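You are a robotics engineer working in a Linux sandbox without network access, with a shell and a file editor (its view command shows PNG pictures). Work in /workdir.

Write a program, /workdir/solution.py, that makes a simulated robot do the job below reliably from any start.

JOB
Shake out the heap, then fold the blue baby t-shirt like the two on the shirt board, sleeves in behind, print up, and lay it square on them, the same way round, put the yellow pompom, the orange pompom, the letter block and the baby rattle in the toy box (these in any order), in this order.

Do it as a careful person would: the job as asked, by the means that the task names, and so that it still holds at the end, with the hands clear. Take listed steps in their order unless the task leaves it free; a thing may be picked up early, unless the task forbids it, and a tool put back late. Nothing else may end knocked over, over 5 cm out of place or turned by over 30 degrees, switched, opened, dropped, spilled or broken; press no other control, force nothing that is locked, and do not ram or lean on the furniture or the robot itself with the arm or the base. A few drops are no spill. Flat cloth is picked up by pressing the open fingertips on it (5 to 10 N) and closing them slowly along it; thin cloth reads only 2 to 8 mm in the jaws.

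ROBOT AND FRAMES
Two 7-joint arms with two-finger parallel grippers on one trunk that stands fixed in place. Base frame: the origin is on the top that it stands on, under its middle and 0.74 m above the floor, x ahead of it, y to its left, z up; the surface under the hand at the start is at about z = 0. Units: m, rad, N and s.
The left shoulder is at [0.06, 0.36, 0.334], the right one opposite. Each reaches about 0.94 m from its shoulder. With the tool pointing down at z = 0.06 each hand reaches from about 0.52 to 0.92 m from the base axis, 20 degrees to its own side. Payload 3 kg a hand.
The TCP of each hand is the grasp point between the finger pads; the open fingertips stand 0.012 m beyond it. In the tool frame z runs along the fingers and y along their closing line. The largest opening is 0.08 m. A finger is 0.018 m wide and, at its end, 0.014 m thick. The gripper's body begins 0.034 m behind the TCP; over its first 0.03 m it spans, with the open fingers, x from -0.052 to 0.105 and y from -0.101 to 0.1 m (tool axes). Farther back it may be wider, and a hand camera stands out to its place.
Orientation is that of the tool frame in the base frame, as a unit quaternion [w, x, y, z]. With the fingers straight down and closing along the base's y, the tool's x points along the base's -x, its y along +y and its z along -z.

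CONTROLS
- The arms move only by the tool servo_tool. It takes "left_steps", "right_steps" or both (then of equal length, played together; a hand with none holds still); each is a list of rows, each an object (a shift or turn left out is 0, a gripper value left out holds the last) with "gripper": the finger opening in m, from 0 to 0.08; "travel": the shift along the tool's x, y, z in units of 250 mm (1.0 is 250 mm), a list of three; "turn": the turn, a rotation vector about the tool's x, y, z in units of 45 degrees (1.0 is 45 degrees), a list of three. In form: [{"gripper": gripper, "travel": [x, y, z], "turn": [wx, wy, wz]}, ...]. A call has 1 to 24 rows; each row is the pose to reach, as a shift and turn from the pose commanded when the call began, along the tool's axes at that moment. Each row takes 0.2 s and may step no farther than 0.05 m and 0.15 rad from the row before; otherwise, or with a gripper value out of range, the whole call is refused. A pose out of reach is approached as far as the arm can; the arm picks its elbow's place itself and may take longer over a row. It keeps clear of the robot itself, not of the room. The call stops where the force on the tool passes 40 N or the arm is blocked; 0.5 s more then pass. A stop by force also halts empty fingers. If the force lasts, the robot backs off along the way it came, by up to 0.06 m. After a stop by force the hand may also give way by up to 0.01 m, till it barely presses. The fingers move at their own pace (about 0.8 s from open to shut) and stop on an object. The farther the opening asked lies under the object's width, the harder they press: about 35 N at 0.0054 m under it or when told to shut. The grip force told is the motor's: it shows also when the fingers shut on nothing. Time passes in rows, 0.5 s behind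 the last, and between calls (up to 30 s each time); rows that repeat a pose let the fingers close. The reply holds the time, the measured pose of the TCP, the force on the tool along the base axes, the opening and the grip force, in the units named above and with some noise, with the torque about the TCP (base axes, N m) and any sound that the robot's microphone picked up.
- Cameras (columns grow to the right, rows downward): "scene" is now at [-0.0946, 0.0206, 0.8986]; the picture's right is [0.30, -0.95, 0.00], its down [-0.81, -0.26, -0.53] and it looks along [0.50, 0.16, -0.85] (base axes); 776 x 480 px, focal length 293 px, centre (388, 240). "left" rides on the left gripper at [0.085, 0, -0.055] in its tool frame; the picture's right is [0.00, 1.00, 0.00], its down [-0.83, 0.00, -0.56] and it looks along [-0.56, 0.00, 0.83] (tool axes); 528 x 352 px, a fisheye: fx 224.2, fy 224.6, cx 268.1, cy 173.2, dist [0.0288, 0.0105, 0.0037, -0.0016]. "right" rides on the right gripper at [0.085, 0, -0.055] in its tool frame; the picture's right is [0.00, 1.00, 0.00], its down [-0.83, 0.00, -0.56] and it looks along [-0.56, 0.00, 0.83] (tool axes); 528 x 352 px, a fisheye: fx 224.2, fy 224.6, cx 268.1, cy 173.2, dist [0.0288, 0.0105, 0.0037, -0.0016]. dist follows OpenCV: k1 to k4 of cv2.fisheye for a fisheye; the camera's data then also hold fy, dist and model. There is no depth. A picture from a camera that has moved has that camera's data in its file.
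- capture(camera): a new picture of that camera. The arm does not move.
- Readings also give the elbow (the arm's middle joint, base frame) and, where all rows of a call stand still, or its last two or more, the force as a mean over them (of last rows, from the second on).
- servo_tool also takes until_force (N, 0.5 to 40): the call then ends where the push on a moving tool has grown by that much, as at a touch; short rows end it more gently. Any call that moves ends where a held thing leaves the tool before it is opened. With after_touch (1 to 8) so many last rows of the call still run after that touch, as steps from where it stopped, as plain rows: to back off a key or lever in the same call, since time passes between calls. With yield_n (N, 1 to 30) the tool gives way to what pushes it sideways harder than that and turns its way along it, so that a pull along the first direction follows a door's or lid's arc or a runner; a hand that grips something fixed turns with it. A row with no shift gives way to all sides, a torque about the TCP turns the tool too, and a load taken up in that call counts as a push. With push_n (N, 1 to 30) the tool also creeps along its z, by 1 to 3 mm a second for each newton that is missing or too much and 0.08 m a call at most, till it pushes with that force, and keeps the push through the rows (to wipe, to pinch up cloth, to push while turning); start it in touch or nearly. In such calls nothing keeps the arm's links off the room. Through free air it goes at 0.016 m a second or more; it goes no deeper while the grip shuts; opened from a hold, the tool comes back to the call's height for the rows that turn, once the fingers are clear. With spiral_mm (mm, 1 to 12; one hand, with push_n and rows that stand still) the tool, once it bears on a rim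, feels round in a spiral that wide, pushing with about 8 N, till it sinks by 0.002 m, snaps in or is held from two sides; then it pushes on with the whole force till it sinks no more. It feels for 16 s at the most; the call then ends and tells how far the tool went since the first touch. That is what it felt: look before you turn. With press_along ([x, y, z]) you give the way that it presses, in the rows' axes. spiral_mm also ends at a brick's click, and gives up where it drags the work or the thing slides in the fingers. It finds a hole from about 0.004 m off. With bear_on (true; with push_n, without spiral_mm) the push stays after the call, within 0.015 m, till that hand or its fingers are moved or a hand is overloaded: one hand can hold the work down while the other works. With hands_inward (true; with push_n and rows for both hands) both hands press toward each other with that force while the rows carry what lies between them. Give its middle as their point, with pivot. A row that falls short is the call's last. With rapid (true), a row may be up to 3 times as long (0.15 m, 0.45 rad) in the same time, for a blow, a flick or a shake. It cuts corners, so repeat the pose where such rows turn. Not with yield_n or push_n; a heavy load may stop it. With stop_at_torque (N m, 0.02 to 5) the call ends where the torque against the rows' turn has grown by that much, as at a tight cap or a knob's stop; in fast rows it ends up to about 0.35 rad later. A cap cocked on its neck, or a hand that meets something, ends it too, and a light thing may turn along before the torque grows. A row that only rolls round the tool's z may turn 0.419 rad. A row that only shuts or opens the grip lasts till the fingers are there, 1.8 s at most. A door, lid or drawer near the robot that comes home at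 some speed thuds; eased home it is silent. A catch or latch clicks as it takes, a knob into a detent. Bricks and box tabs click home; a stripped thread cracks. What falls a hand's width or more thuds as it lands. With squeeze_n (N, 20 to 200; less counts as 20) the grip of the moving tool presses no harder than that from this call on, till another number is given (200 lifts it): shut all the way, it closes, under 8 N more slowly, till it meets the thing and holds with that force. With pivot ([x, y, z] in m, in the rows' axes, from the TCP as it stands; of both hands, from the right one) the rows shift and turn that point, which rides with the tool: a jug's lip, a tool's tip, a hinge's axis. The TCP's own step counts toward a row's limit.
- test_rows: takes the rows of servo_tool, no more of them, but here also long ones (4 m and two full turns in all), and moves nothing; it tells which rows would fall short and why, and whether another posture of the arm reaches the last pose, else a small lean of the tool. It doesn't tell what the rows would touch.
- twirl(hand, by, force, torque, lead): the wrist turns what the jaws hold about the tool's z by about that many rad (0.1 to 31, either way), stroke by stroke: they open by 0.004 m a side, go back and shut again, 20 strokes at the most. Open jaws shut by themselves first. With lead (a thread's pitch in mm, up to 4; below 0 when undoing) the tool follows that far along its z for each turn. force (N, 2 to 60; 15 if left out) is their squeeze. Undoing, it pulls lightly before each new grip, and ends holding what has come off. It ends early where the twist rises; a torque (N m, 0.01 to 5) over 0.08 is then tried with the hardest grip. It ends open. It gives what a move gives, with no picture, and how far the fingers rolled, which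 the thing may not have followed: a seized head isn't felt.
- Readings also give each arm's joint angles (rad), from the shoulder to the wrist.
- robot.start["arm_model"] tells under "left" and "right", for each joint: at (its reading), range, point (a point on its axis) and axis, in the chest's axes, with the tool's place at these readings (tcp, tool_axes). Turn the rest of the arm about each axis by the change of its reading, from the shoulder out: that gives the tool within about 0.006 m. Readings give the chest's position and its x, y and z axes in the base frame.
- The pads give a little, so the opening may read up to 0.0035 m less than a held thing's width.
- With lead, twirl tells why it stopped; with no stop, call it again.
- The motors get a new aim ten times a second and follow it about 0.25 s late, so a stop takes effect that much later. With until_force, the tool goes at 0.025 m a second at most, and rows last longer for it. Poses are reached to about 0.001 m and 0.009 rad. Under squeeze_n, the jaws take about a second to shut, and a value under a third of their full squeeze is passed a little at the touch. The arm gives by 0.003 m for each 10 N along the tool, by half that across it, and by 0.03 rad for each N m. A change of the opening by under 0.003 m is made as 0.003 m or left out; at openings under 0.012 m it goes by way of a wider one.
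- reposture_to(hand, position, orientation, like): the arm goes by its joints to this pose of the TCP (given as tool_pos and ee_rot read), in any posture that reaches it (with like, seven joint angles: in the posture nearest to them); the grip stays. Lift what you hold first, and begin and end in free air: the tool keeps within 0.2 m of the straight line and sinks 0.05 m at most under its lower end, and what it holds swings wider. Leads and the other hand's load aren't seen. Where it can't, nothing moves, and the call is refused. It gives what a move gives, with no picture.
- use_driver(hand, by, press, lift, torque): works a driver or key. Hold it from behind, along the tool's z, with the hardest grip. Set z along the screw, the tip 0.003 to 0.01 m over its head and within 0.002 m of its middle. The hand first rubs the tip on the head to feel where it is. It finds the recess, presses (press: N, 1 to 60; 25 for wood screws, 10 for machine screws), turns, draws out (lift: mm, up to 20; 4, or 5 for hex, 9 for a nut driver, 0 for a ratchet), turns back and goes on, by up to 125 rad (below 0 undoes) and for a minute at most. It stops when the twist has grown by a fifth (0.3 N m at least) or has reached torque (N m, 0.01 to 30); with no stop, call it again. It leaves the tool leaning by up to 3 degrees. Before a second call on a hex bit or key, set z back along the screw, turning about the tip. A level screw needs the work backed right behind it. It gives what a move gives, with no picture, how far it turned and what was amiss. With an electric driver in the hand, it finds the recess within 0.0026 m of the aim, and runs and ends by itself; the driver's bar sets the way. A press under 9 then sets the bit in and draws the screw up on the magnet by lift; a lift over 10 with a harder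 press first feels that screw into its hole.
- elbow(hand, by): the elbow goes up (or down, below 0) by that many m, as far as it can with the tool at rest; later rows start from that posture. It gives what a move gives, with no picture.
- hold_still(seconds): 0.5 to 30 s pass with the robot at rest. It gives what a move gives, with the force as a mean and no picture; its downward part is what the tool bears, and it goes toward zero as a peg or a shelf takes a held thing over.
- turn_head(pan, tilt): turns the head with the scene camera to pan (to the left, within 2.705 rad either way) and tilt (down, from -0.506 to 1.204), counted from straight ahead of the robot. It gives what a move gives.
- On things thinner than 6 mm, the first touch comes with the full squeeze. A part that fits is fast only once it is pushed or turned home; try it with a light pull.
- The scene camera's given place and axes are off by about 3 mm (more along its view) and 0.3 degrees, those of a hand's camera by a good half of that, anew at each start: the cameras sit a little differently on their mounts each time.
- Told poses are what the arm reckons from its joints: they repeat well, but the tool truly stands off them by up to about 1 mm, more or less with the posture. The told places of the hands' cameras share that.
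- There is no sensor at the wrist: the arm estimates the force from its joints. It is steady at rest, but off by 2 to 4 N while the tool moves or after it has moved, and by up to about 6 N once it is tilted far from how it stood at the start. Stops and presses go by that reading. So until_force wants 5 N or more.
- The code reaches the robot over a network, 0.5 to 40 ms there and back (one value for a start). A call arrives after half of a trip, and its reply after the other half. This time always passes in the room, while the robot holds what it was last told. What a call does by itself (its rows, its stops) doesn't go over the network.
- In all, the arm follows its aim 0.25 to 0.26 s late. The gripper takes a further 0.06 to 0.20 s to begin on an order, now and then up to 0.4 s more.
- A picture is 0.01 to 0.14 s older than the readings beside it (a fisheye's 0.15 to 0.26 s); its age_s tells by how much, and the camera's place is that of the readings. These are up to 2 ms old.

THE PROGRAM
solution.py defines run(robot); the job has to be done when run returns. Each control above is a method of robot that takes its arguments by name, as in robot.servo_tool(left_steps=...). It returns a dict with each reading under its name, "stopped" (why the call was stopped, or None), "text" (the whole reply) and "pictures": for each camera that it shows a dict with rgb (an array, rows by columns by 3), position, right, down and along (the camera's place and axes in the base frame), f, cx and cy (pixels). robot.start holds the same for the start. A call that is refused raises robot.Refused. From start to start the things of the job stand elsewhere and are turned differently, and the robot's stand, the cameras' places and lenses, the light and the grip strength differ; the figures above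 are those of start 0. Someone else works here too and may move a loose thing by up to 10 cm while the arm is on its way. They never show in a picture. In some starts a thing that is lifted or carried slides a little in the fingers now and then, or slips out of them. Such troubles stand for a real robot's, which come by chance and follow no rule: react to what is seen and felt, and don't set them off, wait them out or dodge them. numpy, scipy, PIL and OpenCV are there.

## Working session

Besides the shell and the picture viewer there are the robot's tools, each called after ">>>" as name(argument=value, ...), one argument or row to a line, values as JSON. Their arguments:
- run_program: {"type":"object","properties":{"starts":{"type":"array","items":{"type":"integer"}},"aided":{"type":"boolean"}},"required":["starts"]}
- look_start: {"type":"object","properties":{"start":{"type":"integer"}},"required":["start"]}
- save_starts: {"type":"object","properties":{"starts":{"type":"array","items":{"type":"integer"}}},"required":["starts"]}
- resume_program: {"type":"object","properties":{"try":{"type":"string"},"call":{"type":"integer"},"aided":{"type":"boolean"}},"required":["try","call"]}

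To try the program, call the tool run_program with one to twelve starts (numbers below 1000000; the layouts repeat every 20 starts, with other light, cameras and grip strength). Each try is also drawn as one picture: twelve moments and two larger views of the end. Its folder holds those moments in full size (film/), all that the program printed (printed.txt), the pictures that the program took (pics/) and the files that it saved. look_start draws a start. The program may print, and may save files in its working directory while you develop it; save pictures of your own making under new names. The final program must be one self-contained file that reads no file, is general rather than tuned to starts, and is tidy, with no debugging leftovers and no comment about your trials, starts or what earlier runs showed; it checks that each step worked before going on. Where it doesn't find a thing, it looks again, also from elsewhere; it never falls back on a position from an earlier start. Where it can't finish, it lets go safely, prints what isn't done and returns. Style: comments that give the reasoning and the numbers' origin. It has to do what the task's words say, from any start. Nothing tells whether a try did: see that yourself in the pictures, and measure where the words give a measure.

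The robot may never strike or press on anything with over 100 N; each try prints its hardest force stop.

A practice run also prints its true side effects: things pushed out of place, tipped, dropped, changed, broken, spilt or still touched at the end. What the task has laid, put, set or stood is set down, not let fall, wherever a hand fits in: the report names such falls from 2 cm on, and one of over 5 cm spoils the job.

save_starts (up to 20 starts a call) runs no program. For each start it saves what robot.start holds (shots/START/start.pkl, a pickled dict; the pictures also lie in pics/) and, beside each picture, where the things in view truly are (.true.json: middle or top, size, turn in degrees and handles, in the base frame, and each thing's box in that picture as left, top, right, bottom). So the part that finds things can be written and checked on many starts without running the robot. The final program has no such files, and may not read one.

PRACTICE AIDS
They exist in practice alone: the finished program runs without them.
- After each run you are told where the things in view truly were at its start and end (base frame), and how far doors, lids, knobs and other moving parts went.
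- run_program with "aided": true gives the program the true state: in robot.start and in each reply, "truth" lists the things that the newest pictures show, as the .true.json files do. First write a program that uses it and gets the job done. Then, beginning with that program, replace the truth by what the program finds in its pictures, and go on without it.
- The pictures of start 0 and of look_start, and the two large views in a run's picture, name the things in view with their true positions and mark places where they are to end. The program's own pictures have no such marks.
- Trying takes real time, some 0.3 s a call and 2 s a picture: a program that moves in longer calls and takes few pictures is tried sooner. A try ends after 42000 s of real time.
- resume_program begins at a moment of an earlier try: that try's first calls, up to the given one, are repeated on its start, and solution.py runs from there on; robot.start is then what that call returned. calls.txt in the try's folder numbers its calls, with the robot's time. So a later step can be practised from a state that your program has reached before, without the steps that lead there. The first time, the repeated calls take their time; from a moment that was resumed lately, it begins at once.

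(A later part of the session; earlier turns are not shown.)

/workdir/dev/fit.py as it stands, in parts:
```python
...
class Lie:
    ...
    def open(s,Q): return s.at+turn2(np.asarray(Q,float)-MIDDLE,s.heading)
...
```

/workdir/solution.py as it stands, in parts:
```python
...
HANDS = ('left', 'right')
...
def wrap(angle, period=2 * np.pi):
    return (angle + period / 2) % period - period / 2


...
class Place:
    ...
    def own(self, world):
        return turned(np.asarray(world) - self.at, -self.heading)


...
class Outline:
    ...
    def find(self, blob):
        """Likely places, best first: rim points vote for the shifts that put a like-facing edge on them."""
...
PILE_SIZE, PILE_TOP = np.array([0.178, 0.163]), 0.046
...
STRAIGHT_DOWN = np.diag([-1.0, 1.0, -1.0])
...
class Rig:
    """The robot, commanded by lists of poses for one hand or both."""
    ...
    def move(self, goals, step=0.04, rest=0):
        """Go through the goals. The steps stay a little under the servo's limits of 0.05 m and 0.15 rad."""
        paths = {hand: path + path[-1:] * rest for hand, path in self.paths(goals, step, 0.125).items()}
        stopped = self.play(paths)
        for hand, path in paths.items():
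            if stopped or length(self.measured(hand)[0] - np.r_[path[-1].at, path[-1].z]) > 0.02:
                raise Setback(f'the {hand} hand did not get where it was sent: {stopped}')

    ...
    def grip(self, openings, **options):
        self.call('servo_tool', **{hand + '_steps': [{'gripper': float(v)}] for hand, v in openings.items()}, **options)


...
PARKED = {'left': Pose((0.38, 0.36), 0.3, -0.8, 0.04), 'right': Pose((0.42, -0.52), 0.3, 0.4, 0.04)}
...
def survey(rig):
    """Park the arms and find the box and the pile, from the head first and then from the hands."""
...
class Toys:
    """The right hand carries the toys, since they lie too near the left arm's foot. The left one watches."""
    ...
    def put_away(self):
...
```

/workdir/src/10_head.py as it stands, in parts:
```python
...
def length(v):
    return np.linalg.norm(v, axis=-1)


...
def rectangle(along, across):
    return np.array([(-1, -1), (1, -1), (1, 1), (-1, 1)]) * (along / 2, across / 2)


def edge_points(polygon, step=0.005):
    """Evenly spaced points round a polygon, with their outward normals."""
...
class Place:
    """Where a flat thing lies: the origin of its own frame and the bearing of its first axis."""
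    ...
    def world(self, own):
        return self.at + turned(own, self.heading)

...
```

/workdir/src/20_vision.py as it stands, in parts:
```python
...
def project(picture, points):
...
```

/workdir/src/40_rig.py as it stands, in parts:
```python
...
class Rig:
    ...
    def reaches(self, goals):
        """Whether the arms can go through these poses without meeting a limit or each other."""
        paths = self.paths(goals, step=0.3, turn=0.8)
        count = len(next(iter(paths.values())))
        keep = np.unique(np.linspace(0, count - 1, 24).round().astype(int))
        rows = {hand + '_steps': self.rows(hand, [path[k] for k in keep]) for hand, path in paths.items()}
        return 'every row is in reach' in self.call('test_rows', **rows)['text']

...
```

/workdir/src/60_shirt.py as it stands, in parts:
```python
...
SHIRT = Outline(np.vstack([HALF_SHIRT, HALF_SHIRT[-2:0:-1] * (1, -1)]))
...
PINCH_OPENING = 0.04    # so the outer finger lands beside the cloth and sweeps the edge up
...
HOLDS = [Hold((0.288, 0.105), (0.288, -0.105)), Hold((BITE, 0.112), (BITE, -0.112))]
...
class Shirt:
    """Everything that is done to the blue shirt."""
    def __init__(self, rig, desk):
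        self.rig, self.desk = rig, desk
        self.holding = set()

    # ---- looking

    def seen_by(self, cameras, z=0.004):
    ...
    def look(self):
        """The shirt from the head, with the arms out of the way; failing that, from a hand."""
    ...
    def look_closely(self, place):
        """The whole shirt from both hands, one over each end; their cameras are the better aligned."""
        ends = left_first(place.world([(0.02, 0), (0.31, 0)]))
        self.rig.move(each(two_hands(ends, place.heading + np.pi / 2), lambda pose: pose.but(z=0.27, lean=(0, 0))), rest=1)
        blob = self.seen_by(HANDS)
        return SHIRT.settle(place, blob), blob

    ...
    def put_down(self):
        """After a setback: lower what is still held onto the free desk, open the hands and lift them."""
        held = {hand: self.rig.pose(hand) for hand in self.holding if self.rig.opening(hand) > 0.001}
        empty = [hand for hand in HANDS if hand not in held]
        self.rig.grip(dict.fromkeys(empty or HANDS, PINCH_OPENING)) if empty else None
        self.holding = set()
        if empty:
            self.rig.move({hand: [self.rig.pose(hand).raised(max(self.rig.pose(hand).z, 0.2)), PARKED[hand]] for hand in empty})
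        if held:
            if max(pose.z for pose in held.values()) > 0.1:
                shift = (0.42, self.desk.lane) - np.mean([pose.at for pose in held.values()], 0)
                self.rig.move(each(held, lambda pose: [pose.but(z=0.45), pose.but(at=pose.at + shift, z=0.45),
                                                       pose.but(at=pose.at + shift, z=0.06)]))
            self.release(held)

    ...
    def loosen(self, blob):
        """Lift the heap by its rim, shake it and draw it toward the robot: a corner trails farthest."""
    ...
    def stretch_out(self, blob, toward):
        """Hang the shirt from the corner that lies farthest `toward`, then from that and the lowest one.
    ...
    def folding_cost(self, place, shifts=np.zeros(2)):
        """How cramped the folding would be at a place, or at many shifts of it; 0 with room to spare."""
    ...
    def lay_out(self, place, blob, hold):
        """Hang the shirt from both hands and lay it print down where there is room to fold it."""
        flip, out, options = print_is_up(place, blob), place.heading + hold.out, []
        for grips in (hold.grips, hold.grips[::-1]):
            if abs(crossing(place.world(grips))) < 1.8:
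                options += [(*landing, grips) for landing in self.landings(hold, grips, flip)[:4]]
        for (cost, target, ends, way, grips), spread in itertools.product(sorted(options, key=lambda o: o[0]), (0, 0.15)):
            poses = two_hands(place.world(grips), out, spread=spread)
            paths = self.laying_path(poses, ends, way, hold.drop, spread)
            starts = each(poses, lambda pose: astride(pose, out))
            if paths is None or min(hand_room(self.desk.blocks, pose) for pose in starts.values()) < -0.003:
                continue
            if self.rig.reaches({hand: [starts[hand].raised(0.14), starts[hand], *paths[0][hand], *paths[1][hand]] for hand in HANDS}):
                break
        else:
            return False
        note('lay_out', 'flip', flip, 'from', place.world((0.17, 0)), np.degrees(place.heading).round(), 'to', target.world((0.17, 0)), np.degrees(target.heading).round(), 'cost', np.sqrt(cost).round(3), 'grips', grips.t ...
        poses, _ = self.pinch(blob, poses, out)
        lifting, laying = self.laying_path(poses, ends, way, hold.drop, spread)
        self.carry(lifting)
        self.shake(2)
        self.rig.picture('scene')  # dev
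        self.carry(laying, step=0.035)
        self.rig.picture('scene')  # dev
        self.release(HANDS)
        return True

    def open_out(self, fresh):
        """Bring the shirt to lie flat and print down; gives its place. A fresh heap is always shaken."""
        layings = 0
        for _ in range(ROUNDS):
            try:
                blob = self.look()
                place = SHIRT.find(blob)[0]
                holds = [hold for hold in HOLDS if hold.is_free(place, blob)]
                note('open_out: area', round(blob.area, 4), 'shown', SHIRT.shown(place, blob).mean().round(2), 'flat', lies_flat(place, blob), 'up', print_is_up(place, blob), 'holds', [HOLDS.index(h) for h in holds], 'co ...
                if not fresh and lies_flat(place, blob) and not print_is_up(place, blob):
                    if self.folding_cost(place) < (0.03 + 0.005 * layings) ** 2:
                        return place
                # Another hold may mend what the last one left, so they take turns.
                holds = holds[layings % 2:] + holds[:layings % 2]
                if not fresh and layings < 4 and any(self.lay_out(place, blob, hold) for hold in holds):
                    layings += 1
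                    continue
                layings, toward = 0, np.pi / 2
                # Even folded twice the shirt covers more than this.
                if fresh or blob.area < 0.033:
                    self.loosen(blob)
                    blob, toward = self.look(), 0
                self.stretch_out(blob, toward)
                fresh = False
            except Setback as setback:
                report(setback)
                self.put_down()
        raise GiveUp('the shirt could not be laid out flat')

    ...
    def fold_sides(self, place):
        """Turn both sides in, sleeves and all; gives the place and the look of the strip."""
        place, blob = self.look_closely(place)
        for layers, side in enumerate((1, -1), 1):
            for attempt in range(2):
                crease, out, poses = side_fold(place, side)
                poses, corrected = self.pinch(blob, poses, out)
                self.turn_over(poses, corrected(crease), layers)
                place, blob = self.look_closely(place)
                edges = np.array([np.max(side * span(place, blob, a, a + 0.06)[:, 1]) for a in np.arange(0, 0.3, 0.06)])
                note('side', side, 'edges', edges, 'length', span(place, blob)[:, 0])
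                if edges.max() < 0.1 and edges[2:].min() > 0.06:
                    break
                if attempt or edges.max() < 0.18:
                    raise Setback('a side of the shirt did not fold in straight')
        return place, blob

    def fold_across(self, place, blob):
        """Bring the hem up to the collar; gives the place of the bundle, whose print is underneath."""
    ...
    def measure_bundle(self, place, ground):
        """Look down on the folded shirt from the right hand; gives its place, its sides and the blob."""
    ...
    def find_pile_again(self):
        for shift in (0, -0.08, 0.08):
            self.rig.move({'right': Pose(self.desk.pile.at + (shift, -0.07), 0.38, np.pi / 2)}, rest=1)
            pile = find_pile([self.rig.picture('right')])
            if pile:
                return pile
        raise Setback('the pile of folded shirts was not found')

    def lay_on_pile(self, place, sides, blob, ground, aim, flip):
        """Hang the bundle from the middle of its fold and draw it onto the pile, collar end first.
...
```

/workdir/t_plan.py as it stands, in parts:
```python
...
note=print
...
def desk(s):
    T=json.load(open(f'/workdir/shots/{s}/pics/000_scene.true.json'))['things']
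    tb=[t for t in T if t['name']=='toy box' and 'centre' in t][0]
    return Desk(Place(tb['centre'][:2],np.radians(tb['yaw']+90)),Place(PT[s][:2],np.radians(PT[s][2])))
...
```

```bash
cd /workdir; cat src/20_vision.py src/30_things.py src/50_desk.py
```

```text
# ---------------------------------------------------------------- top views

# The grid covers the desk in front of the robot; 2 mm is about what the cameras resolve there.
CELL, CORNER = 0.002, np.array([0.80, 0.50])
GRID = CORNER - CELL * np.stack(np.meshgrid(np.arange(370), np.arange(640), indexing='ij'), -1)


def project(picture, points):
    d = points - np.asarray(picture['position'])
    x, y, z = (d @ np.asarray(picture[axis]) for axis in ('right', 'down', 'along'))
    if picture.get('model') == 'fisheye':
        r = np.maximum(np.hypot(x, y), 1e-9)
        angle = np.arctan2(r, z)
        scale = angle * np.polyval([*picture['dist'][::-1], 1], angle ** 2) / r
    else:
        scale = 1 / np.maximum(z, 1e-6)
    return picture['cx'] + picture['f'] * x * scale, picture['cy'] + picture.get('fy', picture['f']) * y * scale


def balanced(rgb):
    """The picture without its colour cast: desk, wall and robot, which fill most of it, are grey."""
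    rgb = rgb.astype(np.float32)
    sample = rgb[::4, ::4].reshape(-1, 3)
    low, high = sample.min(1), sample.max(1)
    grey = sample[(low > 40) & (high < 250) & (low > 0.62 * high) & (sample[:, 2] < 1.25 * sample[:, 0])]
    return rgb / np.median(grey / grey.mean(1, keepdims=True), axis=0) if len(grey) > 200 else rgb


def square(cells):
    return np.ones((cells, cells), np.uint8)


class TopView:
    """Pictures projected onto the level plane at height z; each cell comes from the nearest camera."""

    def __init__(self, pictures, z):
        self.rgb = np.zeros((*GRID.shape[:2], 3), np.float32)
        nearest = np.full(GRID.shape[:2], np.inf)
        for picture in pictures:
            rows, columns = picture['rgb'].shape[:2]
            u, v = project(picture, np.dstack([GRID, np.full(GRID.shape[:2], z)]))
            seen = (u > 1) & (u < columns - 1) & (v > 1) & (v < rows - 1)
            if picture.get('model') == 'fisheye':
                # The hand's own fingers begin at 0.64 of the picture's height, the dark rim at 1.15 f.
                seen &= (v < 0.62 * rows) & (np.hypot(u - picture['cx'], v - picture['cy']) < 1.1 * picture['f'])
            away = np.where(seen, length(GRID - np.asarray(picture['position'])[:2]), np.inf)
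            rgb = cv2.remap(balanced(picture['rgb']), np.float32(u - 0.5), np.float32(v - 0.5), cv2.INTER_LINEAR)
            self.rgb[away < nearest] = rgb[away < nearest]
            nearest = np.minimum(nearest, away)
        self.seen, self.z, self.eye = np.isfinite(nearest), z, np.asarray(pictures[0]['position'])
        r, g, b = np.moveaxis(cv2.GaussianBlur(self.rgb, (0, 0), 0.8) + 4, -1, 0)
        # Colour ratios that do not change with brightness; all are 0 on grey.
        self.warm, self.red, self.yellow = (r - b) / (r + b), (r - g) / (r + g), (g - b) / (g + b)

    def blobs(self, mask, gap=0.01, least=0.0002):
        """Filled patches of a mask, largest first; gaps are bridged, specks under `least` m2 dropped."""
        mask = cv2.morphologyEx((mask & self.seen).astype(np.uint8), cv2.MORPH_OPEN, square(3))
        mask = cv2.morphologyEx(mask, cv2.MORPH_CLOSE, square(int(gap / CELL) | 1))
        rings, _ = cv2.findContours(mask, cv2.RETR_EXTERNAL, cv2.CHAIN_APPROX_NONE)
        rings = [ring for ring in rings if cv2.contourArea(ring) * CELL ** 2 > least]
        return [Blob(self, ring) for ring in sorted(rings, key=cv2.contourArea, reverse=True)]

    def shirt(self):
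        # The blue cloth reads about -0.28 warm and -0.19 red; the limits lie half way to grey.
        blobs = self.blobs((self.warm < -0.15) & (self.red < -0.09), least=0.002)
        return blobs[0] if blobs else None

    def duck(self):
        """Cells in the colour of the shirts' print, which reads about 0.5 yellow and 0.07 red."""
        return self.seen & (self.yellow > 0.27) & (self.red < 0.13)

    def square_edges(self, at, inner, outer):
        """The bearing, within 45 degrees of x, of the edges of a square that show in a ring round a point."""
        along, across = np.gradient(cv2.GaussianBlur(self.rgb[..., 0], (0, 0), 0.6))
        slope = (along + 1j * across)[(length(GRID - at) > inner) & (length(GRID - at) < outer)]
        return float(np.angle(np.sum(slope ** 4 / (np.abs(slope) ** 2 + 1))) / 4)

    def cardboard(self):
        """Cells in the colour of the box and the shirt board: about 0.27 warm and 0.11 red."""
        return (self.warm > 0.16) & (self.red > 0.05) & (self.yellow > 0.08) & (self.warm < 0.45)


class Blob:
    """A patch in a top view: its cells and the part of its rim that is a true edge, not the view's."""

    def __init__(self, view, ring):
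        self.view, self.ring = view, ring
        self.mask = cv2.drawContours(np.zeros(GRID.shape[:2], np.uint8), [ring], -1, 1, -1) > 0
        self.points = GRID[self.mask]
        self.centre, self.area = self.points.mean(0), len(self.points) * CELL ** 2
        self.polygon = CORNER - CELL * ring[:, 0, ::-1]
        rim, normals = edge_points(self.polygon)
        row, column = np.round((CORNER - rim) / CELL).astype(int).T
        true_edge = cv2.erode(view.seen.astype(np.uint8), square(7), borderValue=0)[row, column] > 0
        self.whole = bool(true_edge.all())
        # The ring runs through the outermost cells' middles, half a cell inside the edge.
        self.rim, self.normals = (rim + normals * CELL / 2)[true_edge], normals[true_edge]

    def hull(self):
        return Blob(self.view, cv2.convexHull(self.ring))

    def cuboid(self, sides, bottom, top):
        """The place of the cuboid whose silhouette is most like this patch, and the mean miss of the rim."""
        eye, fits = self.view.eye, []
        spread = (eye[2] - self.view.z) / (eye[2] - np.array([bottom, top]))
        for heading in np.radians(np.arange(-90, 90, 2)):
            place = Place(self.centre, heading)
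            for _ in range(2):
                corners = eye[:2] + (place.world(rectangle(*sides)) - eye[:2]) * spread[:, None, None]
                silhouette = cv2.convexHull(corners.reshape(-1, 2).astype(np.float32))[:, 0]
                moments = cv2.moments(silhouette)
                shift = self.centre - np.array([moments['m10'], moments['m01']]) / moments['m00']
                place.at += shift
            fits.append((np.abs(beyond(silhouette + shift, self.rim)).mean(), place))
        miss, place = min(fits, key=lambda fit: fit[0])
        return place, miss


class Outline:
    """The known outline of a flat thing, to be matched to a rim that may show only a part of it."""

    NEAR = 0.006    # a rim point this near counts as on the outline: two pixels of the scene camera

    def __init__(self, polygon):
        self.polygon = np.asarray(polygon, float)
        self.points, self.normals = edge_points(polygon)
        self.tree = cKDTree(self.oriented(self.points, self.normals))

    @staticmethod
    def oriented(points, normals):
        """Points for a neighbour search in which an edge facing another way counts as farther."""
        return np.hstack([points, 0.008 * normals])

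    def settle(self, place, blob):
        """Slide the outline from `place` onto the blob's rim, heeding ever nearer points only."""
        for reach in (0.02, 0.015, 0.012, 0.009, 0.007, 0.007, 0.007):
            rim = place.own(blob.rim)
            away, k = self.tree.query(self.oriented(rim, turned(blob.normals, -place.heading)))
            near = away < reach
            if near.sum() < 10:
                break
            rim, normal = rim[near], self.normals[k[near]]
            rates = np.column_stack([normal, rim[:, 0] * normal[:, 1] - rim[:, 1] * normal[:, 0]])
            misses = ((rim - self.points[k[near]]) * normal).sum(1)
            # The small damping holds still what a lone straight edge leaves free.
            step = np.linalg.solve(rates.T @ rates + np.diag([0.5, 0.5, 0.002]), rates.T @ misses)
            place = Place(place.world(step[:2]), place.heading + step[2])
        return place

    def shown(self, place, blob):
        """For each point of the outline, whether the blob's rim runs there."""
        rim = cKDTree(self.oriented(place.own(blob.rim), turned(blob.normals, -place.heading)))
        return rim.query(self.oriented(self.points, self.normals))[0] < 1.3 * self.NEAR

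    def score(self, place, blob):
        """Rim on the outline speaks for a place, rim well outside it against."""
        return self.shown(place, blob).sum() - 0.7 * (beyond(self.polygon, place.own(blob.rim)) > 2 * self.NEAR).sum()

    def find(self, blob):
        """Likely places, best first: rim points vote for the shifts that put a like-facing edge on them."""
        bin_size, peaks = 0.008, []
        for heading in np.radians(np.arange(0, 360, 4)):
            i, j = np.nonzero(blob.normals @ turned(self.normals, heading).T > 0.95)
            bins = np.round((blob.rim[i] - turned(self.points[j], heading) - blob.centre) / bin_size).astype(int) + 100
            votes = np.bincount(bins[:, 0] * 200 + bins[:, 1], minlength=40000).reshape(200, 200)
            votes = cv2.GaussianBlur(votes.astype(np.float32), (3, 3), 0.7)
            best = np.array(np.unravel_index(votes.argmax(), votes.shape))
            peaks.append((votes.max(), Place(blob.centre + (best - 100) * bin_size, heading)))
        tops = [p for k, p in enumerate(peaks) if p[0] >= max(peaks[k - 1][0], peaks[(k + 1) % len(peaks)][0])]
        places = [self.settle(place, blob) for _, place in sorted(tops, key=lambda p: -p[0])[:10]]
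        return sorted(places, key=lambda place: -self.score(place, blob))


# ---------------------------------------------------------------- the things on the desk

BOARD = Outline(rectangle(0.24, 0.21))      # the shirt board; its first axis points to the collars
PILE_SIZE, PILE_TOP = np.array([0.178, 0.163]), 0.046
BOX_SIZE, BOX_RIM, BOX_FLOOR = np.array([0.15, 0.18]), 0.056, 0.010
TOY_BOARD_TOP = 0.006


def find_pile(pictures):
    """The place of the folded shirts, heading toward their collars, or None."""
    view, top = TopView(pictures, 0.005), TopView(pictures, PILE_TOP)
    # The grey shirts hardly differ from the desk, but they lie square and in the middle of their board.
    for blob in view.blobs(view.cardboard(), gap=0.03, least=0.004):
        hull = blob.hull()
        if not 0.7 < hull.area / (0.24 * 0.21) < 1.3:
            continue
        for place in BOARD.find(hull)[:1]:
            duck = place.own(GRID[top.duck()])
            duck = duck[(np.abs(duck) < PILE_SIZE / 2).all(1)]
            if BOARD.shown(place, hull).mean() > 0.55 and len(duck) > 150:
                # The print lies toward the fold, away from the collar.
                return Place(place.at, wrap(place.heading + np.pi * (duck[:, 0].mean() > 0)))
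    return None


def find_box(pictures):
    """The place of the toy box, heading away from the robot across its long sides, or None."""
    view = TopView(pictures, BOX_RIM)
    for blob in view.blobs(view.cardboard(), gap=0.006, least=0.02):
        body = cv2.morphologyEx(blob.mask.astype(np.uint8), cv2.MORPH_OPEN, square(11)) > 0
        for box in view.blobs(body, least=0.02)[:1]:
            if box.whole and view.cardboard()[box.mask].mean() > 0.55:
                place, miss = box.hull().cuboid(BOX_SIZE, TOY_BOARD_TOP, BOX_RIM)
                if miss < 0.005:
                    return place
    return None


class Toy:
    """A kind of toy: the width that the jaws meet, half its height and its outline from above."""

    def __init__(self, name, width, half_height, sides):
        self.name, self.width, self.half_height, self.sides = name, width, half_height, np.array(sides)


RATTLE = Toy('baby rattle', 0.013, 0.015, (0.094, 0.030))
BLOCK = Toy('letter block', 0.036, 0.018, (0.036, 0.036))
YELLOW = Toy('yellow pompom', 0.043, 0.022, (0.045, 0.045))
ORANGE = Toy('orange pompom', 0.043, 0.022, (0.045, 0.045))


def find_toys(pictures, box):
    """The places of the toys that show, on their board, near it or in the box."""
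    view = TopView(pictures, 0.025)
    own = box.own(GRID)
    about = (np.abs(own - (-0.09, 0)) < (0.32, 0.24)).all(-1)
    found = {}
    pompom = (view.yellow > 0.35) & about
    for toy, mask in ((YELLOW, pompom & (view.red > 0.11) & (view.red < 0.25)), (ORANGE, pompom & (view.red >= 0.25))):
        for blob in view.blobs(mask, least=0.0007)[:1]:
            if blob.whole and blob.area < 0.003:
                found[toy] = Place(blob.centre, 0)
    ends = view.blobs((view.red > 0.24) & (view.yellow < 0.22) & about, gap=0.006, least=0.00025)[:2]
    if len(ends) == 2 and all(end.whole for end in ends) and 0.055 < length(ends[0].centre - ends[1].centre) < 0.09:
        found[RATTLE] = Place((ends[0].centre + ends[1].centre) / 2, bearing(ends[0].centre - ends[1].centre))
    # The green letters and frames make the block yellower for its red than cardboard and the rattle's handle.
    wood = (view.yellow > 0.07) & (view.yellow < 0.33) & (view.warm > 0) & about
    for toy, place in found.items():
        wood &= (np.abs(place.own(GRID)) > toy.sides / 2 + 0.002).any(-1)
    lettered = cv2.morphologyEx((wood & (view.yellow - view.red > 0.085)).astype(np.uint8), cv2.MORPH_OPEN, square(2))
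    for blob in view.blobs(wood & (cv2.dilate(lettered, square(3)) > 0), least=0.0009):
        if blob.whole and blob.area < 0.005:
            top = TOY_BOARD_TOP + 2 * BLOCK.half_height
            place, miss = blob.hull().cuboid(BLOCK.sides, TOY_BOARD_TOP, top)
            if miss < 0.005:
                # The frame on its top face tells the heading better than the silhouette does.
                found[BLOCK] = Place(place.at, TopView(pictures, top).square_edges(place.at, 0.012, 0.023))
                break
    return found


# ---------------------------------------------------------------- the room to work in

# The underside of a hand in tool axes: the gripper's body, and the camera standing out from it.
UNDERSIDE = np.array([(x, y, -0.034) for x in (-0.022, 0.022) for y in np.linspace(-0.1, 0.1, 7)]
                     + [(x, y, -0.040) for x in (0.07, 0.105) for y in (-0.03, 0.03)])
# Out of the scene camera's view of the middle of the desk.
PARKED = {'left': Pose((0.38, 0.36), 0.3, -0.8, 0.04), 'right': Pose((0.42, -0.52), 0.3, 0.4, 0.04)}


def gap_to(place, sides, points):
    """How far points lie outside a rectangle (below 0: inside)."""
    over = np.abs(place.own(points)) - np.asarray(sides) / 2
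    return length(np.maximum(over, 0)) + np.minimum(over.max(-1), 0)


def room(blocks, points, z):
    """The gap from points at height z to the nearest block, given as place, sides and top.

    Heights are known better than places, so a gap over a block counts threefold.
    """
    return np.min([np.maximum(gap_to(place, sides, points), 3 * (z - top)) for place, sides, top in blocks], 0)


def hand_room(blocks, pose, shifts=np.zeros(2)):
    """The least gap under a hand, or one such gap for each of many shifts of its pose."""
    points = np.r_[pose.at, pose.z] + UNDERSIDE @ pose.axes().T
    return room(blocks, points[:, :2] + shifts[..., None, :], points[:, 2]).min(-1)


class Desk:
    """What stands round the free middle of the desk, as blocks with a height."""

    def __init__(self, box, pile):
        self.box, self.pile = box, pile
        # The box stands at the far end of the toy board. The sewing tub, 0.2 deep and grey like the
        # desk, fills the space from there to the wall; its block is drawn wide to cover it anywhere.
        self.toy_board = Place(box.world((-0.09, 0)), box.heading)
        self.wall = box.at[0] + 0.305
        self.fixed = [(Place(box.at + (0.2, 0), 0), (0.2, 0.35), 0.07),
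                      (Place((self.wall + 0.5, 0), 0), (1, 3), 2),
                      (Place((0, 0), 0), (0.18, 0.2), 2),
                      (pile, (0.24, 0.21), 0.006),
                      (pile, PILE_SIZE, PILE_TOP)]
        feet = [(Place(foot, 0), (0.16, 0.18), 0.3) for foot in SHOULDER.values()]
        self.blocks = [*self.fixed, *feet, (self.toy_board, (0.35, 0.2), BOX_RIM)]
        # The lane is a strip along x for laying the bunched shirt, which is up to 0.3 wide.
        ys = np.arange(box.at[1], pile.at[1], -0.01)
        strips = np.stack(np.meshgrid(np.arange(0.25, 0.56, 0.03), ys), -1)
        self.lane = ys[np.minimum(room(self.blocks, strips, 0).min(1), 0.175).argmax()]


def survey(rig):
    """Park the arms and find the box and the pile, from the head first and then from the hands."""
    rig.call('turn_head', pan=-0.15, tilt=1.05)
    rig.move(PARKED, rest=1)
    scene = rig.picture('scene')
    box, pile = find_box([scene]), find_pile([scene])
    for x in (0.42, 0.34, 0.5):
        if box is None:
            rig.move({'left': Pose((x, 0.32), 0.38, -np.pi / 2)}, rest=1)
            box = find_box([rig.picture('left')])
        if pile is None:
            rig.move({'right': Pose((x, -0.58), 0.42, np.pi / 2)}, rest=1)
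            pile = find_pile([rig.picture('right')])
    if box is None or pile is None:
        raise GiveUp('the toy box was not found' if box is None else 'the pile of folded shirts was not found')
    return Desk(box, pile)
```

```bash
cd /workdir; cat src/70_toys.py dev/log.py dev/e6.py common.py; ls runs
```

```text
# ---------------------------------------------------------------- the toys

# Where each toy goes in the box (its axes) and the bearing along which the jaws close there. The
# fingers then have room beside every toy in turn; the pompoms, which roll, come last.
SLOTS = {RATTLE: ((0, -0.042), np.pi / 2), BLOCK: ((-0.008, 0.058), 0),
         YELLOW: ((0.04, 0.018), np.pi / 2), ORANGE: ((-0.04, 0.018), np.pi / 2)}
BOX_INSIDE = BOX_SIZE - 0.006
CARRY_HEIGHT = 0.105    # a held toy hangs up to 0.03 under the TCP and has to clear the rim
RELEASE = 0.013         # the jaws open this much wider than a toy's unsqueezed width to let it go
LEANS = (0, -0.15, 0.15, -0.3, 0.3, -0.45, 0.45)    # about the closing line, so both fingertips stay level


def ease(pose):
    """How easy a pose is for the right arm, on the scale of a gap in m.

    Its wrist, 0.25 up the tool, is best 0.22 or more from the left shoulder and within 0.76 of its own.
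    """
    wrist = pose.at + 0.25 * pose.lean
    strain = max(0.22 - length(wrist - SHOULDER['left']), 0) + max(length(wrist - SHOULDER['right']) - 0.76, 0)
    return -0.1 * strain - 0.008 * length(pose.lean) - 0.001 * abs(wrist_turn('right', pose))


def footprint(toy, flare):
    """Points round a held toy and the fingers, with y along the closing line; fingers thicken upward."""
    fingers = edge_points(rectangle(0.018, toy.width + RELEASE + 2 * flare), 0.009)[0]
    if toy in (YELLOW, ORANGE):
        return np.vstack([fingers, toy.sides[0] / 2 * unit(np.arange(12) * np.pi / 6)])
    return np.vstack([fingers, edge_points(rectangle(*toy.sides), 0.009)[0]])


def gap_to_toys(points, toys):
    gaps = [length(points - place.at) - toy.sides[0] / 2 if toy in (YELLOW, ORANGE) else gap_to(place, toy.sides, points)
            for toy, place in toys.items()]
    return np.min([np.ones(points.shape[:-1]), *gaps], 0).min(-1)


class Toys:
    """The right hand carries the toys, since they lie too near the left arm's foot. The left one watches."""

    def __init__(self, rig, desk):
        self.rig, self.desk, self.box = rig, desk, desk.box
        self.places, self.set_down = {}, {}

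    def in_box(self, place):
        return gap_to(self.box, BOX_INSIDE, place.at) < 0

    def ground(self, place):
        if self.in_box(place):
            return BOX_FLOOR
        return TOY_BOARD_TOP if gap_to(self.desk.toy_board, (0.35, 0.2), place.at) < 0 else 0.0

    def overview(self, shift):
        """Find the box and the toys from the right hand; the other cameras fill in what it misses."""
        self.rig.move({'right': Pose(self.box.at + (-0.09, -0.15) + shift, 0.34, np.pi / 2),
                       'left': Pose(self.box.at + (-0.03, 0.33), 0.4, -np.pi / 2, lean=(0, 0.25))}, rest=1)
        box, self.places = None, {}
        for camera in ('right', 'left', 'scene'):
            pictures = [self.rig.picture(camera)]
            box = box or find_box(pictures)
            self.places = {**find_toys(pictures, box or self.box), **self.places}
            if box and len(self.places) == len(SLOTS):
                break
        if box is None:
            raise Setback('the toy box was not found')
        self.box = box
        # A toy that was felt to land in the box and shows nowhere else lies hidden behind a wall.
        for toy, own in self.set_down.items():
            self.places.setdefault(toy, Place(box.world(own.at), box.heading + own.heading))

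    def blocks(self, others):
        return [*self.desk.fixed, (self.box, BOX_SIZE, BOX_RIM),
                *((place, toy.sides, self.ground(place) + 2 * toy.half_height) for toy, place in others.items())]

    def best(self, options, height):
        """Of (merit, pose) pairs, the best pose that the arm can come down to from that height."""
        options = [(merit + ease(pose), pose) for merit, pose in options if abs(wrist_turn('right', pose)) < WRIST_RANGE]
        for _, pose in sorted(options, key=lambda option: -option[0])[:20]:
            if self.rig.reaches({'right': [pose.raised(height), pose]}):
                return pose
        raise Setback('a toy or its place in the box is out of reach')

    def grasp_pose(self, toy):
        """A pose with room for the hand and for the fingers, which open to 0.011 a side of the toy."""
        place, opening, count = self.places[toy], toy.width + 0.022, {RATTLE: 2, BLOCK: 4}.get(toy, 16)
        others = {other: at for other, at in self.places.items() if other is not toy}
        # The TCP stays high enough for the gripper's body to pass over the box's rim.
        z = self.ground(place) + max(toy.half_height, 0.021) + (0.006 if toy is BLOCK else 0)
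        options = []
        for facing, lean in itertools.product(place.heading + 2 * np.pi * np.arange(count) / count, LEANS):
            pose = Pose(place.at, z, facing, opening, lean * unit(facing))
            fingers = Place(pose.at, facing).world(edge_points(rectangle(0.018, opening + 0.04))[0])
            walls = np.abs(gap_to(self.box, BOX_SIZE, fingers)).min()
            if hand_room(self.blocks(others), pose) > 0.004:
                options.append((min(gap_to_toys(fingers, others), walls, 0.012), pose))
        return self.best(options, 0.14)

    def pick(self, toy):
        """Grasp a toy where the hand's own camera has just seen it; gives the pose of the grasp."""
        for _ in range(3):
            pose = self.grasp_pose(toy)
            self.rig.move({'right': pose.raised(0.14)}, rest=1)
            seen = find_toys([self.rig.picture('right')], self.box).get(toy)
            if seen is None:
                raise Setback(f'the {toy.name} is no longer where it was seen')
            self.places[toy] = seen
            askew = wrap(seen.heading - pose.facing, np.pi if toy is RATTLE else np.pi / 2) * (toy in (RATTLE, BLOCK))
            if length(seen.at - pose.at) < 0.015 and abs(askew) < 0.3:
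                break
        pose = pose.but(at=seen.at, facing=pose.facing + askew, lean=turned(pose.lean, askew))
        self.rig.move({'right': pose.raised(0.075)})
        self.rig.feel_down({'right': pose})
        if self.rig.pose('right').z > pose.z + 0.005:
            raise Setback(f'the hand stopped short of the {toy.name}')
        self.rig.grip({'right': 0})
        # A pompom squeezes to half its width; a block that reads too wide is held by its corners.
        if not self.holds(toy) or self.rig.opening('right') > toy.width + 0.007:
            raise Setback(f'the jaws did not get the {toy.name}')
        return pose.but(grip=0)

    def holds(self, toy):
        return self.rig.opening('right') > 0.25 * toy.width

    def slot(self, toy, grasp):
        """Where to set the toy down: near its slot, but clear of the walls and of what is in the box."""
        own, closing = SLOTS[toy]
        others = {other: at for other, at in self.places.items() if other is not toy}
        spots = self.box.world(np.stack(np.meshgrid(*[np.arange(-0.064, 0.065, 0.004)] * 2), -1).reshape(-1, 2))
        z, options = grasp.z - self.ground(self.places[toy]) + BOX_FLOOR, []
        # A pompom may be set down at any lean; the others keep near the lean that they were taken at.
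        taken = float(grasp.lean @ unit(grasp.facing))
        for quarter in range(4):
            facing = self.box.heading + closing + (quarter + 1) * np.pi / 2
            low, high = (spots[:, None] + turned(footprint(toy, flare), facing) for flare in (0.018, 0.026))
            gap = np.minimum(gap_to_toys(low, others), -gap_to(self.box, BOX_INSIDE, high).max(1))
            merit = np.minimum(gap, 0.007) - 0.05 * length(spots - self.box.world(own)) - 0.003 * (quarter % 2)
            for lean in LEANS if toy in (YELLOW, ORANGE) else taken + np.array([0, -0.12, 0.12]):
                pose = Pose((0, 0), z, facing, 0, lean * unit(facing))
                merits = np.where(hand_room(self.blocks(others), pose, spots) > 0.002, merit, -1)
                if merits.max() > -0.02:
                    options.append((merits.max(), pose.but(at=spots[merits.argmax()])))
        return self.best(options, CARRY_HEIGHT)

    def lower(self, pose):
        """Lower a held toy till it touches; gives how far over the pose that was."""
        self.rig.feel_down({'right': pose.raised(pose.z - 0.004)})
        return self.rig.pose('right').z - pose.z

    def let_go(self, opening):
        self.rig.grip({'right': opening})
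        self.rig.move({'right': self.rig.pose('right').raised(0.14)})

    def watch(self):
        """The cardboard round the box as the left hand sees it."""
        view = TopView([self.rig.picture('left')], BOX_RIM)
        return (view.cardboard() & view.seen & (gap_to(self.box, BOX_SIZE, GRID) < 0.1)).astype(np.uint8)

    def carry(self, toy):
        self.set_down.pop(toy, None)
        before = cv2.dilate(self.watch(), square(5))
        grasp = self.pick(toy)
        try:
            self.rig.move({'right': grasp.raised(CARRY_HEIGHT)})
            pose = self.slot(toy, grasp)
            self.rig.move({'right': pose.raised(CARRY_HEIGHT)})
            # The hand hides much of the box now, but a box shifted by 0.02 shows more new cardboard than a toy has.
            if (self.watch() > before).sum() * CELL ** 2 > 0.003:
                raise Setback('the toy box has been moved')
            # A toy that has slid in the fingers touches early, but by less than another toy's height.
            if self.lower(pose) > 0.02 or not self.holds(toy):
                raise Setback(f'the {toy.name} did not get down into the box')
        except Setback:
            if self.holds(toy):
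                self.rig.move({'right': [self.rig.pose('right').raised(CARRY_HEIGHT), grasp.raised(CARRY_HEIGHT)]})
                self.lower(grasp)
            raise
        self.set_down[toy] = Place(self.box.own(pose.at), pose.facing - self.box.heading)
        self.let_go(toy.width + RELEASE)

    def put_away(self):
        tries, missing = dict.fromkeys(SLOTS, 0), list(SLOTS)
        shifts = itertools.cycle([(0.06, -0.05), (-0.06, -0.03), (0, 0.04)])
        shift = (0, 0)
        for _ in range(4 * len(SLOTS)):
            try:
                self.overview(shift)
                missing = [toy for toy in SLOTS if toy not in self.places or not self.in_box(self.places[toy])]
                if not missing:
                    return
                shown = [toy for toy in missing if toy in self.places]
                if not shown:
                    raise Setback('a toy was not found')
                toy = min(shown, key=lambda toy: tries[toy] // 2)
                tries[toy] += 1
                self.carry(toy)
                shift = (0, 0)
            except Setback as setback:
                report(setback)
                self.let_go(0.065)
                shift = next(shifts)
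        raise GiveUp('not in the toy box: ' + ', '.join(toy.name for toy in missing))


# ---- development only
import time, json, os
_LOG = open('log.txt', 'a'); _T0 = time.time()
try: LANE = int(os.getcwd().split('start')[-1])
except ValueError: LANE = 0
np.set_printoptions(precision=3, suppress=True, linewidth=200)
def note(*a): print(*a, file=_LOG, flush=True)
_call = Rig.call
_N = [0]
def _logged(self, tool, **kw):
    r = _call(self, tool, **kw); _N[0] += 1; l = self.state
    if tool == 'capture':
        note(f"   #{_N[0]} pic {kw['camera']}")
        for t in r.get('truth', []) or []:
            if 'blue' in t['name']: note('      truth', json.dumps({k: t[k] for k in t if k not in ('name', 'box')}).replace(' ', ''))
    elif tool == 'test_rows':
        if 'every row' not in r['text']: note(f'   #{_N[0]} test:', r['text'][:230].replace('\n', ' '))
    else:
        hs = [h for h in HANDS if h + '_steps' in kw] or HANDS
        note(f"   #{_N[0]} [{time.time()-_T0:.0f}s t={l['t']:.1f}]", tool if tool != 'servo_tool' else len(kw[hs[0] + '_steps']), *[k for k in kw if 'steps' not in k],
             ' '.join(f"{h[0]}:{np.round(l[h+'_tool_pos'],3).tolist()} Fz{l[h+'_force'][2]:.0f} w{l[h+'_gripper_width']*1000:.1f} g{l[h+'_grip_force']:.0f}".replace(', ', ',') for h in hs), (l['stopped'] or '')[:110])
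    return r
Rig.call = _logged
def report(s): note('SETBACK', str(s)[:300])
def run(robot):
    g=Rig(robot); d=survey(g); note('box',d.box.at,d.box.heading,'pile',d.pile.at,d.pile.heading,'lane',d.lane())
    T=Toys(g,d)
    try:
        T.put_away(); note('done',{t.name:T.box.own(p.at) for t,p in T.places.items()})
    except GiveUp as e: note('GIVEUP',e)
    b=T.box
    # underside probe against the box's near rim, TCP over the emptied toy board
    pr={2:[(np.pi/2,0.06),(np.pi/2,0.09),(np.pi/2,0.1)],7:[(np.pi,0.06),(np.pi,0.085),(np.pi,0.1)],8:[(0,0.02),(0,0.03),(0,0.045)]}.get(LANE,[])
    for f,dist in pr:
        p=Pose(b.world((-0.075-dist+0.003,0)),0.02,f+b.heading,0.0)
        g.move({'right':[p.but(z=0.15),p.but(z=0.05)]}); g.feel_down({'right':p.but(z=0.008)}); note('PROBE',f,dist,g.pose('right').z); g.move({'right':p.but(z=0.15)})
import numpy as np, cv2, json, pickle
def load_pic(path):
    d=json.load(open(path[:-4]+'.json'))
    for k in ('position','right','down','along','dist'):
        if k in d: d[k]=np.array(d[k],float)
    d['rgb']=cv2.cvtColor(cv2.imread(path),cv2.COLOR_BGR2RGB)
    return d
def project(p,P):
    P=np.asarray(P,float); d=P-p['position']
    x=d@p['right']; y=d@p['down']; z=d@p['along']
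    if p.get('model')=='fisheye':
        r=np.hypot(x,y); th=np.arctan2(r,z); k=p['dist']; t2=th*th
        td=th*(1+t2*(k[0]+t2*(k[1]+t2*(k[2]+t2*k[3]))))
        s=td/np.maximum(r,1e-9)
        return np.stack([p['cx']+p['f']*x*s,p['cy']+p['fy']*y*s],-1)
    z=np.maximum(z,1e-6)
    return np.stack([p['cx']+p['f']*x/z,p['cy']+p['f']*y/z],-1)
def ortho(p,x0,x1,y0,y1,z=0,res=0.001):
    xs=np.arange(x1,x0,-res); ys=np.arange(y1,y0,-res)
    X,Y=np.meshgrid(xs,ys,indexing='ij')
    uv=project(p,np.stack([X,Y,np.full_like(X,z)],-1)).astype(np.float32)
    return cv2.remap(p['rgb'],uv[...,0]-0.5,uv[...,1]-0.5,cv2.INTER_CUBIC)
def grid(im,x1,y1,res,step=0.1):
    im=im.copy();H,W=im.shape[:2]
    for x in np.arange(-1,1.5,step):
        r=int(round((x1-x)/res))
        if 0<=r<H: cv2.line(im,(0,r),(8,r),(255,0,0),1); cv2.putText(im,f'{x:.2f}',(9,r+4),0,0.35,(255,0,0),1)
    for y in np.arange(-1,1,step):
        c=int(round((y1-y)/res))
        if 0<=c<W: cv2.line(im,(c,0),(c,8),(255,0,0),1); cv2.putText(im,f'{y:.2f}',(c-14,19),0,0.35,(255,0,0),1)
    return im
def save(path,im): cv2.imwrite(path,cv2.cvtColor(im,cv2.COLOR_RGB2BGR))
def tile(ims,n):
    h=max(i.shape[0] for i in ims); w=max(i.shape[1] for i in ims)
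    ims=[np.pad(i,((0,h-i.shape[0]),(0,w-i.shape[1]),(0,0))) for i in ims]
    while len(ims)%n: ims.append(np.zeros_like(ims[0]))
    return np.vstack([np.hstack(ims[k:k+n]) for k in range(0,len(ims),n)])
002_start0
003_start10
003_start11
003_start12
003_start14
003_start17
003_start18
003_start2
003_start3
003_start5
003_start7
003_start8
003_start9
004_start0
005_start0
005_start17
005_start2
005_start3
005_start7
005_start8
006_start2
007_start3
008_start0
008_start1
009_start11
009_start12
009_start16
009_start2
009_start7
009_start8
```

View /workdir/start0/pics/000_scene.png

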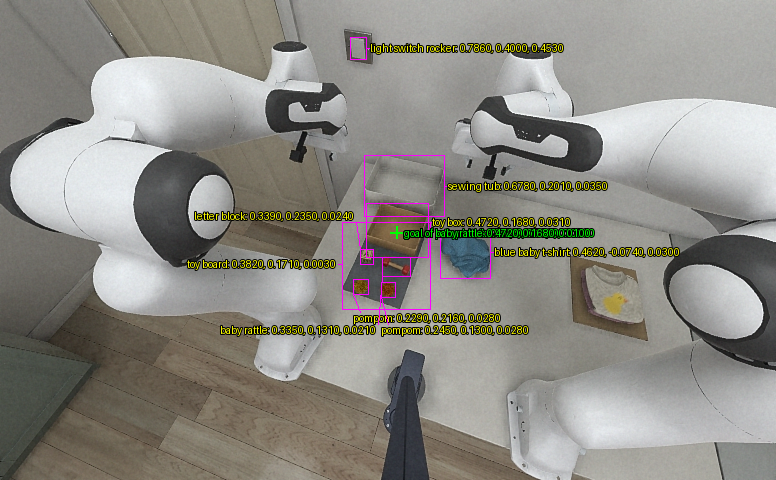

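```bash
cd /workdir; python3 - <<'E'
import re
p='src/60_shirt.py'; s=open(p).read()
s=s.replace("""        self.rig.grip(dict.fromkeys(empty or HANDS, PINCH_OPENING)) if empty else None
        self.holding = set()
        if empty:
""","""        self.holding = set()
        if empty:
            self.rig.grip(dict.fromkeys(empty, PINCH_OPENING))
""")
s=s.replace("""        else:
            return False
        note('lay_out'""","""        else:
            return False
        self.tolerated = (np.sqrt(cost) + 0.02) ** 2
        note('lay_out'""")
s=s.replace("if self.folding_cost(place) < (0.03 + 0.005 * layings) ** 2:","if self.folding_cost(place) < self.tolerated:")
s=s.replace("        self.holding = set()\n\n    # ---- looking","        self.holding, self.tolerated = set(), 0.02 ** 2\n\n    # ---- looking")
open(p,'w').write(s)
E
cat > dev/e7.py <<'E'
import traceback
def run(robot):
    g=Rig(robot); d=survey(g); note('box',d.box.at,d.box.heading,'pile',d.pile.at,d.pile.heading,'lane',d.lane)
    S=Shirt(g,d)
    if LANE in (3,9,13): HOLDS.reverse(); note('HEM FIRST')
    try:
        try:
            place=S.open_out(True)
        except GiveUp as e:
            note('GIVEUP',e); place=SHIRT.find(S.look())[0]
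        note('STAGE sides')
        place,blob=S.fold_sides(place)
        note('STAGE across')
        place=S.fold_across(place,blob)
        g.move({'left':PARKED['left']})
        note('STAGE pile')
        pile=S.find_pile_again()
        place,sides,blob=S.measure_bundle(place,0)
        S.lay_on_pile(place,sides,blob,0,pile,True)
        place,sides,blob=S.measure_bundle(pile,PILE_TOP)
        note('on pile',pile.own(place.at),np.degrees(wrap(place.heading-pile.heading)).round(1))
    except Exception as e:
        note('FAILED',traceback.format_exc()[-600:])
        try: S.put_down()
        except Exception as e: note('put_down',e)
    note('STAGE toys')
    T=Toys(g,d)
    try:
        T.put_away(); note('done',{t.name:T.box.own(p.at) for t,p in T.places.items()})
    except Exception as e: note('GIVEUP',traceback.format_exc()[-600:])
E
sed -i "s/                if attempt or edges.max() < 0.18:/                if edges.max() < 0.18: break  # dev\n                if attempt or edges.max() < 0.18:/" src/60_shirt.py
cat > build.sh <<'E'
#!/bin/sh
cat src/[1-7]*.py dev/log.py dev/$1.py > solution.py && python3 -m pyflakes solution.py 2>/dev/null; python3 -c "import ast;ast.parse(open('solution.py').read())" && wc -l solution.py
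E
chmod +x build.sh; ./build.sh e7; sed -n 1,60p t_plan.py
```

```text
1331 solution.py
import os,glob,sys,time,json; os.chdir('/tmp')
for f in sorted(glob.glob('/workdir/src/[1-7]*.py')): exec(open(f).read())
sys.path.insert(0,'/workdir'); import common as C
note=print
PT={0:(0.449,-0.544,3),2:(0.387,-0.342,5),3:(0.483,-0.539,11),5:(0.427,-0.523,-4),7:(0.488,-0.461,37),8:(0.452,-0.326,31),9:(0.444,-0.567,31),10:(0.378,-0.373,-26),11:(0.419,-0.535,29),12:(0.428,-0.46,13),14:(0.396,-0.519,-15),17:(0.444,-0.431,-13),18:(0.349,-0.473,-37),1:(0.467,-0.449,-9),4:(0.475,-0.41,1),6:(0.43,-0.55,12),13:(0.44,-0.40,-24),15:(0.43,-0.45,-22),16:(0.335,-0.425,-25),19:(0.435,-0.5,35)}
def desk(s):
    T=json.load(open(f'/workdir/shots/{s}/pics/000_scene.true.json'))['things']
    tb=[t for t in T if t['name']=='toy box' and 'centre' in t][0]
    return Desk(Place(tb['centre'][:2],np.radians(tb['yaw']+90)),Place(PT[s][:2],np.radians(PT[s][2])))
if __name__=='__main__':
  for s in range(20):
    d=desk(s); S=Shirt(None,d); out=f'{s:2d} lane {d.lane:.2f}'; t=time.time()
    for h in HOLDS:
        for flip in (0,1):
            c,p,_,_=S.landings(h,h.grips,flip)[0]; m=p.world((0.17,0))
            out+=f' | {np.sqrt(c)*1000:2.0f}({np.sqrt(S.folding_cost(p))*1000:2.0f}) {m[0]:.2f},{m[1]:.2f} {np.degrees(p.heading):3.0f}'
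    print(out,round((time.time()-t)/4,1))
```

```bash
cd /workdir; cat > mock.py <<'E'
# dry run of the program against a kinematic stand-in, to catch coding errors
import os,glob,sys,pickle,json,traceback; os.chdir('/tmp')
for f in sorted(glob.glob('/workdir/src/[1-8]*.py')): exec(open(f).read())
sys.path.insert(0,'/workdir'); import common as C
np.set_printoptions(precision=3,suppress=True,linewidth=200)
note=print; LANE=0
src=open('/workdir/t_plan.py').read(); exec(src[src.index('PT='):src.index('if __name__')])
class Mock:
    class Refused(Exception): pass
    def __init__(s,st=0):
        s.start=pickle.load(open(f'/workdir/shots/{st}/start.pkl','rb')); s.st={k:v for k,v in s.start.items() if k!='pictures'}
        s.poly=None; s.z=0.004; s.rows=0; s.calls=0
        s.P={h:(np.array(s.st[h+'_tool_pos']),STRAIGHT_DOWN.copy()) for h in HANDS}
    def rep(s,**k):
        for h in HANDS:
            s.st[h+'_tool_pos']=s.P[h][0].tolist(); x,y,z,w=Rotation.from_matrix(s.P[h][1]).as_quat(); s.st[h+'_ee_rot']=[w,x,y,z]
        s.calls+=1
        return {**s.st,'stopped':None,'text':'every row is in reach',**k}
    def turn_head(s,**k): return s.rep()
    def hold_still(s,**k): return s.rep()
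    def test_rows(s,**k): return {'text':'every row is in reach'}
    def servo_tool(s,left_steps=None,right_steps=None,rapid=False,**k):
        for h,rows in zip(HANDS,(left_steps,right_steps)):
            if not rows: continue
            assert len(rows)<=24
            p,R=s.P[h]; lp,lR=p,R
            for r in rows:
                q=p+R@np.array(r.get('travel',[0,0,0]))*0.25; Q=R@Rotation.from_rotvec(np.array(r.get('turn',[0,0,0]))*np.pi/4).as_matrix()
                m=3 if rapid else 1
                if length(q-lp)>0.05*m or Rotation.from_matrix(lR.T@Q).magnitude()>0.15*m: raise s.Refused(f'row too long {length(q-lp)}')
                lp,lR=q,Q
                if 'gripper' in r: assert 0<=r['gripper']<=0.08; s.st[h+'_gripper_width']=max(r['gripper'],0.004)
            lp=lp.copy(); lp[2]=max(lp[2],0.012); s.P[h]=(lp,lR)
        s.rows+=len(left_steps or right_steps)+2.5
        return s.rep()
    def capture(s,camera):
        p=dict(s.start['pictures'][camera])
        if camera!='scene':
            t,R=s.P[camera]; p.update(position=t+R@[0.085,0,-0.055],right=R@[0,1,0],down=R@[-0.83,0,-0.56],along=R@[-0.56,0,0.83])
        im=np.full(p['rgb'].shape,150,np.uint8)
        for poly,col in s.poly:
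            q=edge_points(poly,0.004)[0]; u,v=project(p,np.c_[q,np.full(len(q),s.z)])
            cv2.fillPoly(im,[np.round(np.c_[u-0.5,v-0.5]*16).astype(np.int32)],col,shift=4)
        p['rgb']=im; return s.rep(pictures={camera:p})
BLUE=(60,100,130)
def attempt(name,f):
    r0=M.rows
    try: r=f(); print('OK',name,round((M.rows-r0)*0.2,1),'s'); return r
    except (Setback,GiveUp) as e: print('setback',name,e)
    except Exception: print('ERROR',name); traceback.print_exc()
if __name__=='__main__':
    M=Mock(0); g=Rig(M); d=desk(0); S=Shirt(g,d)
    P=Place((0.55,-0.3),np.radians(130)); M.poly=[(P.world(SHIRT.polygon),BLUE)]
    blob=attempt('look',S.look); place=SHIRT.find(blob)[0]
    attempt('loosen',lambda:S.loosen(blob)); attempt('stretch',lambda:S.stretch_out(blob,0))
    for h in HOLDS: print(attempt('lay',lambda:S.lay_out(place,blob,h)))
    P=Place((0.44,-0.35),np.radians(85)); M.poly=[(P.world(SHIRT.polygon),BLUE)]
    attempt('sides',lambda:S.fold_sides(P)); attempt('putdown',S.put_down)
    M.poly=[(P.world(rectangle(0.34,0.16)+(0.17,0)),BLUE)]
    place,blob=S.look_closely(P); B=attempt('across',lambda:S.fold_across(place,blob))
    M.poly=[(B.world(BUNDLE.polygon),BLUE)]
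    place,sides,blob=attempt('measure',lambda:S.measure_bundle(B,0))
    attempt('pile',lambda:S.lay_on_pile(place,sides,blob,0,d.pile,True))
E
python3 mock.py
```

```text
OK look 3.1 s
OK loosen 21.3 s
OK stretch 37.6 s
OK lay 0.0 s
False
lay_out flip False from [ 0.441 -0.17 ] 130.0 to [ 0.44  -0.232] 240.0 cost 0.015 grips [[0.022, -0.112], [0.022, 0.112]] spread 0
OK lay 24.3 s
True
side 1 edges [0.128 0.129 0.13  0.203 0.207] length [0.001 0.333]
side 1 edges [0.128 0.129 0.13  0.203 0.207] length [0.001 0.333]
setback sides a side of the shirt did not fold in straight
OK putdown 3.6 s
OK across 16.3 s
bundle [ 0.453 -0.101] 85.5 sides [0.171 0.162] fill 0.98
OK measure 1.7 s
lay_on_pile lean 0 aim [ 0.449 -0.544] 3.0
OK pile 18.0 s
```

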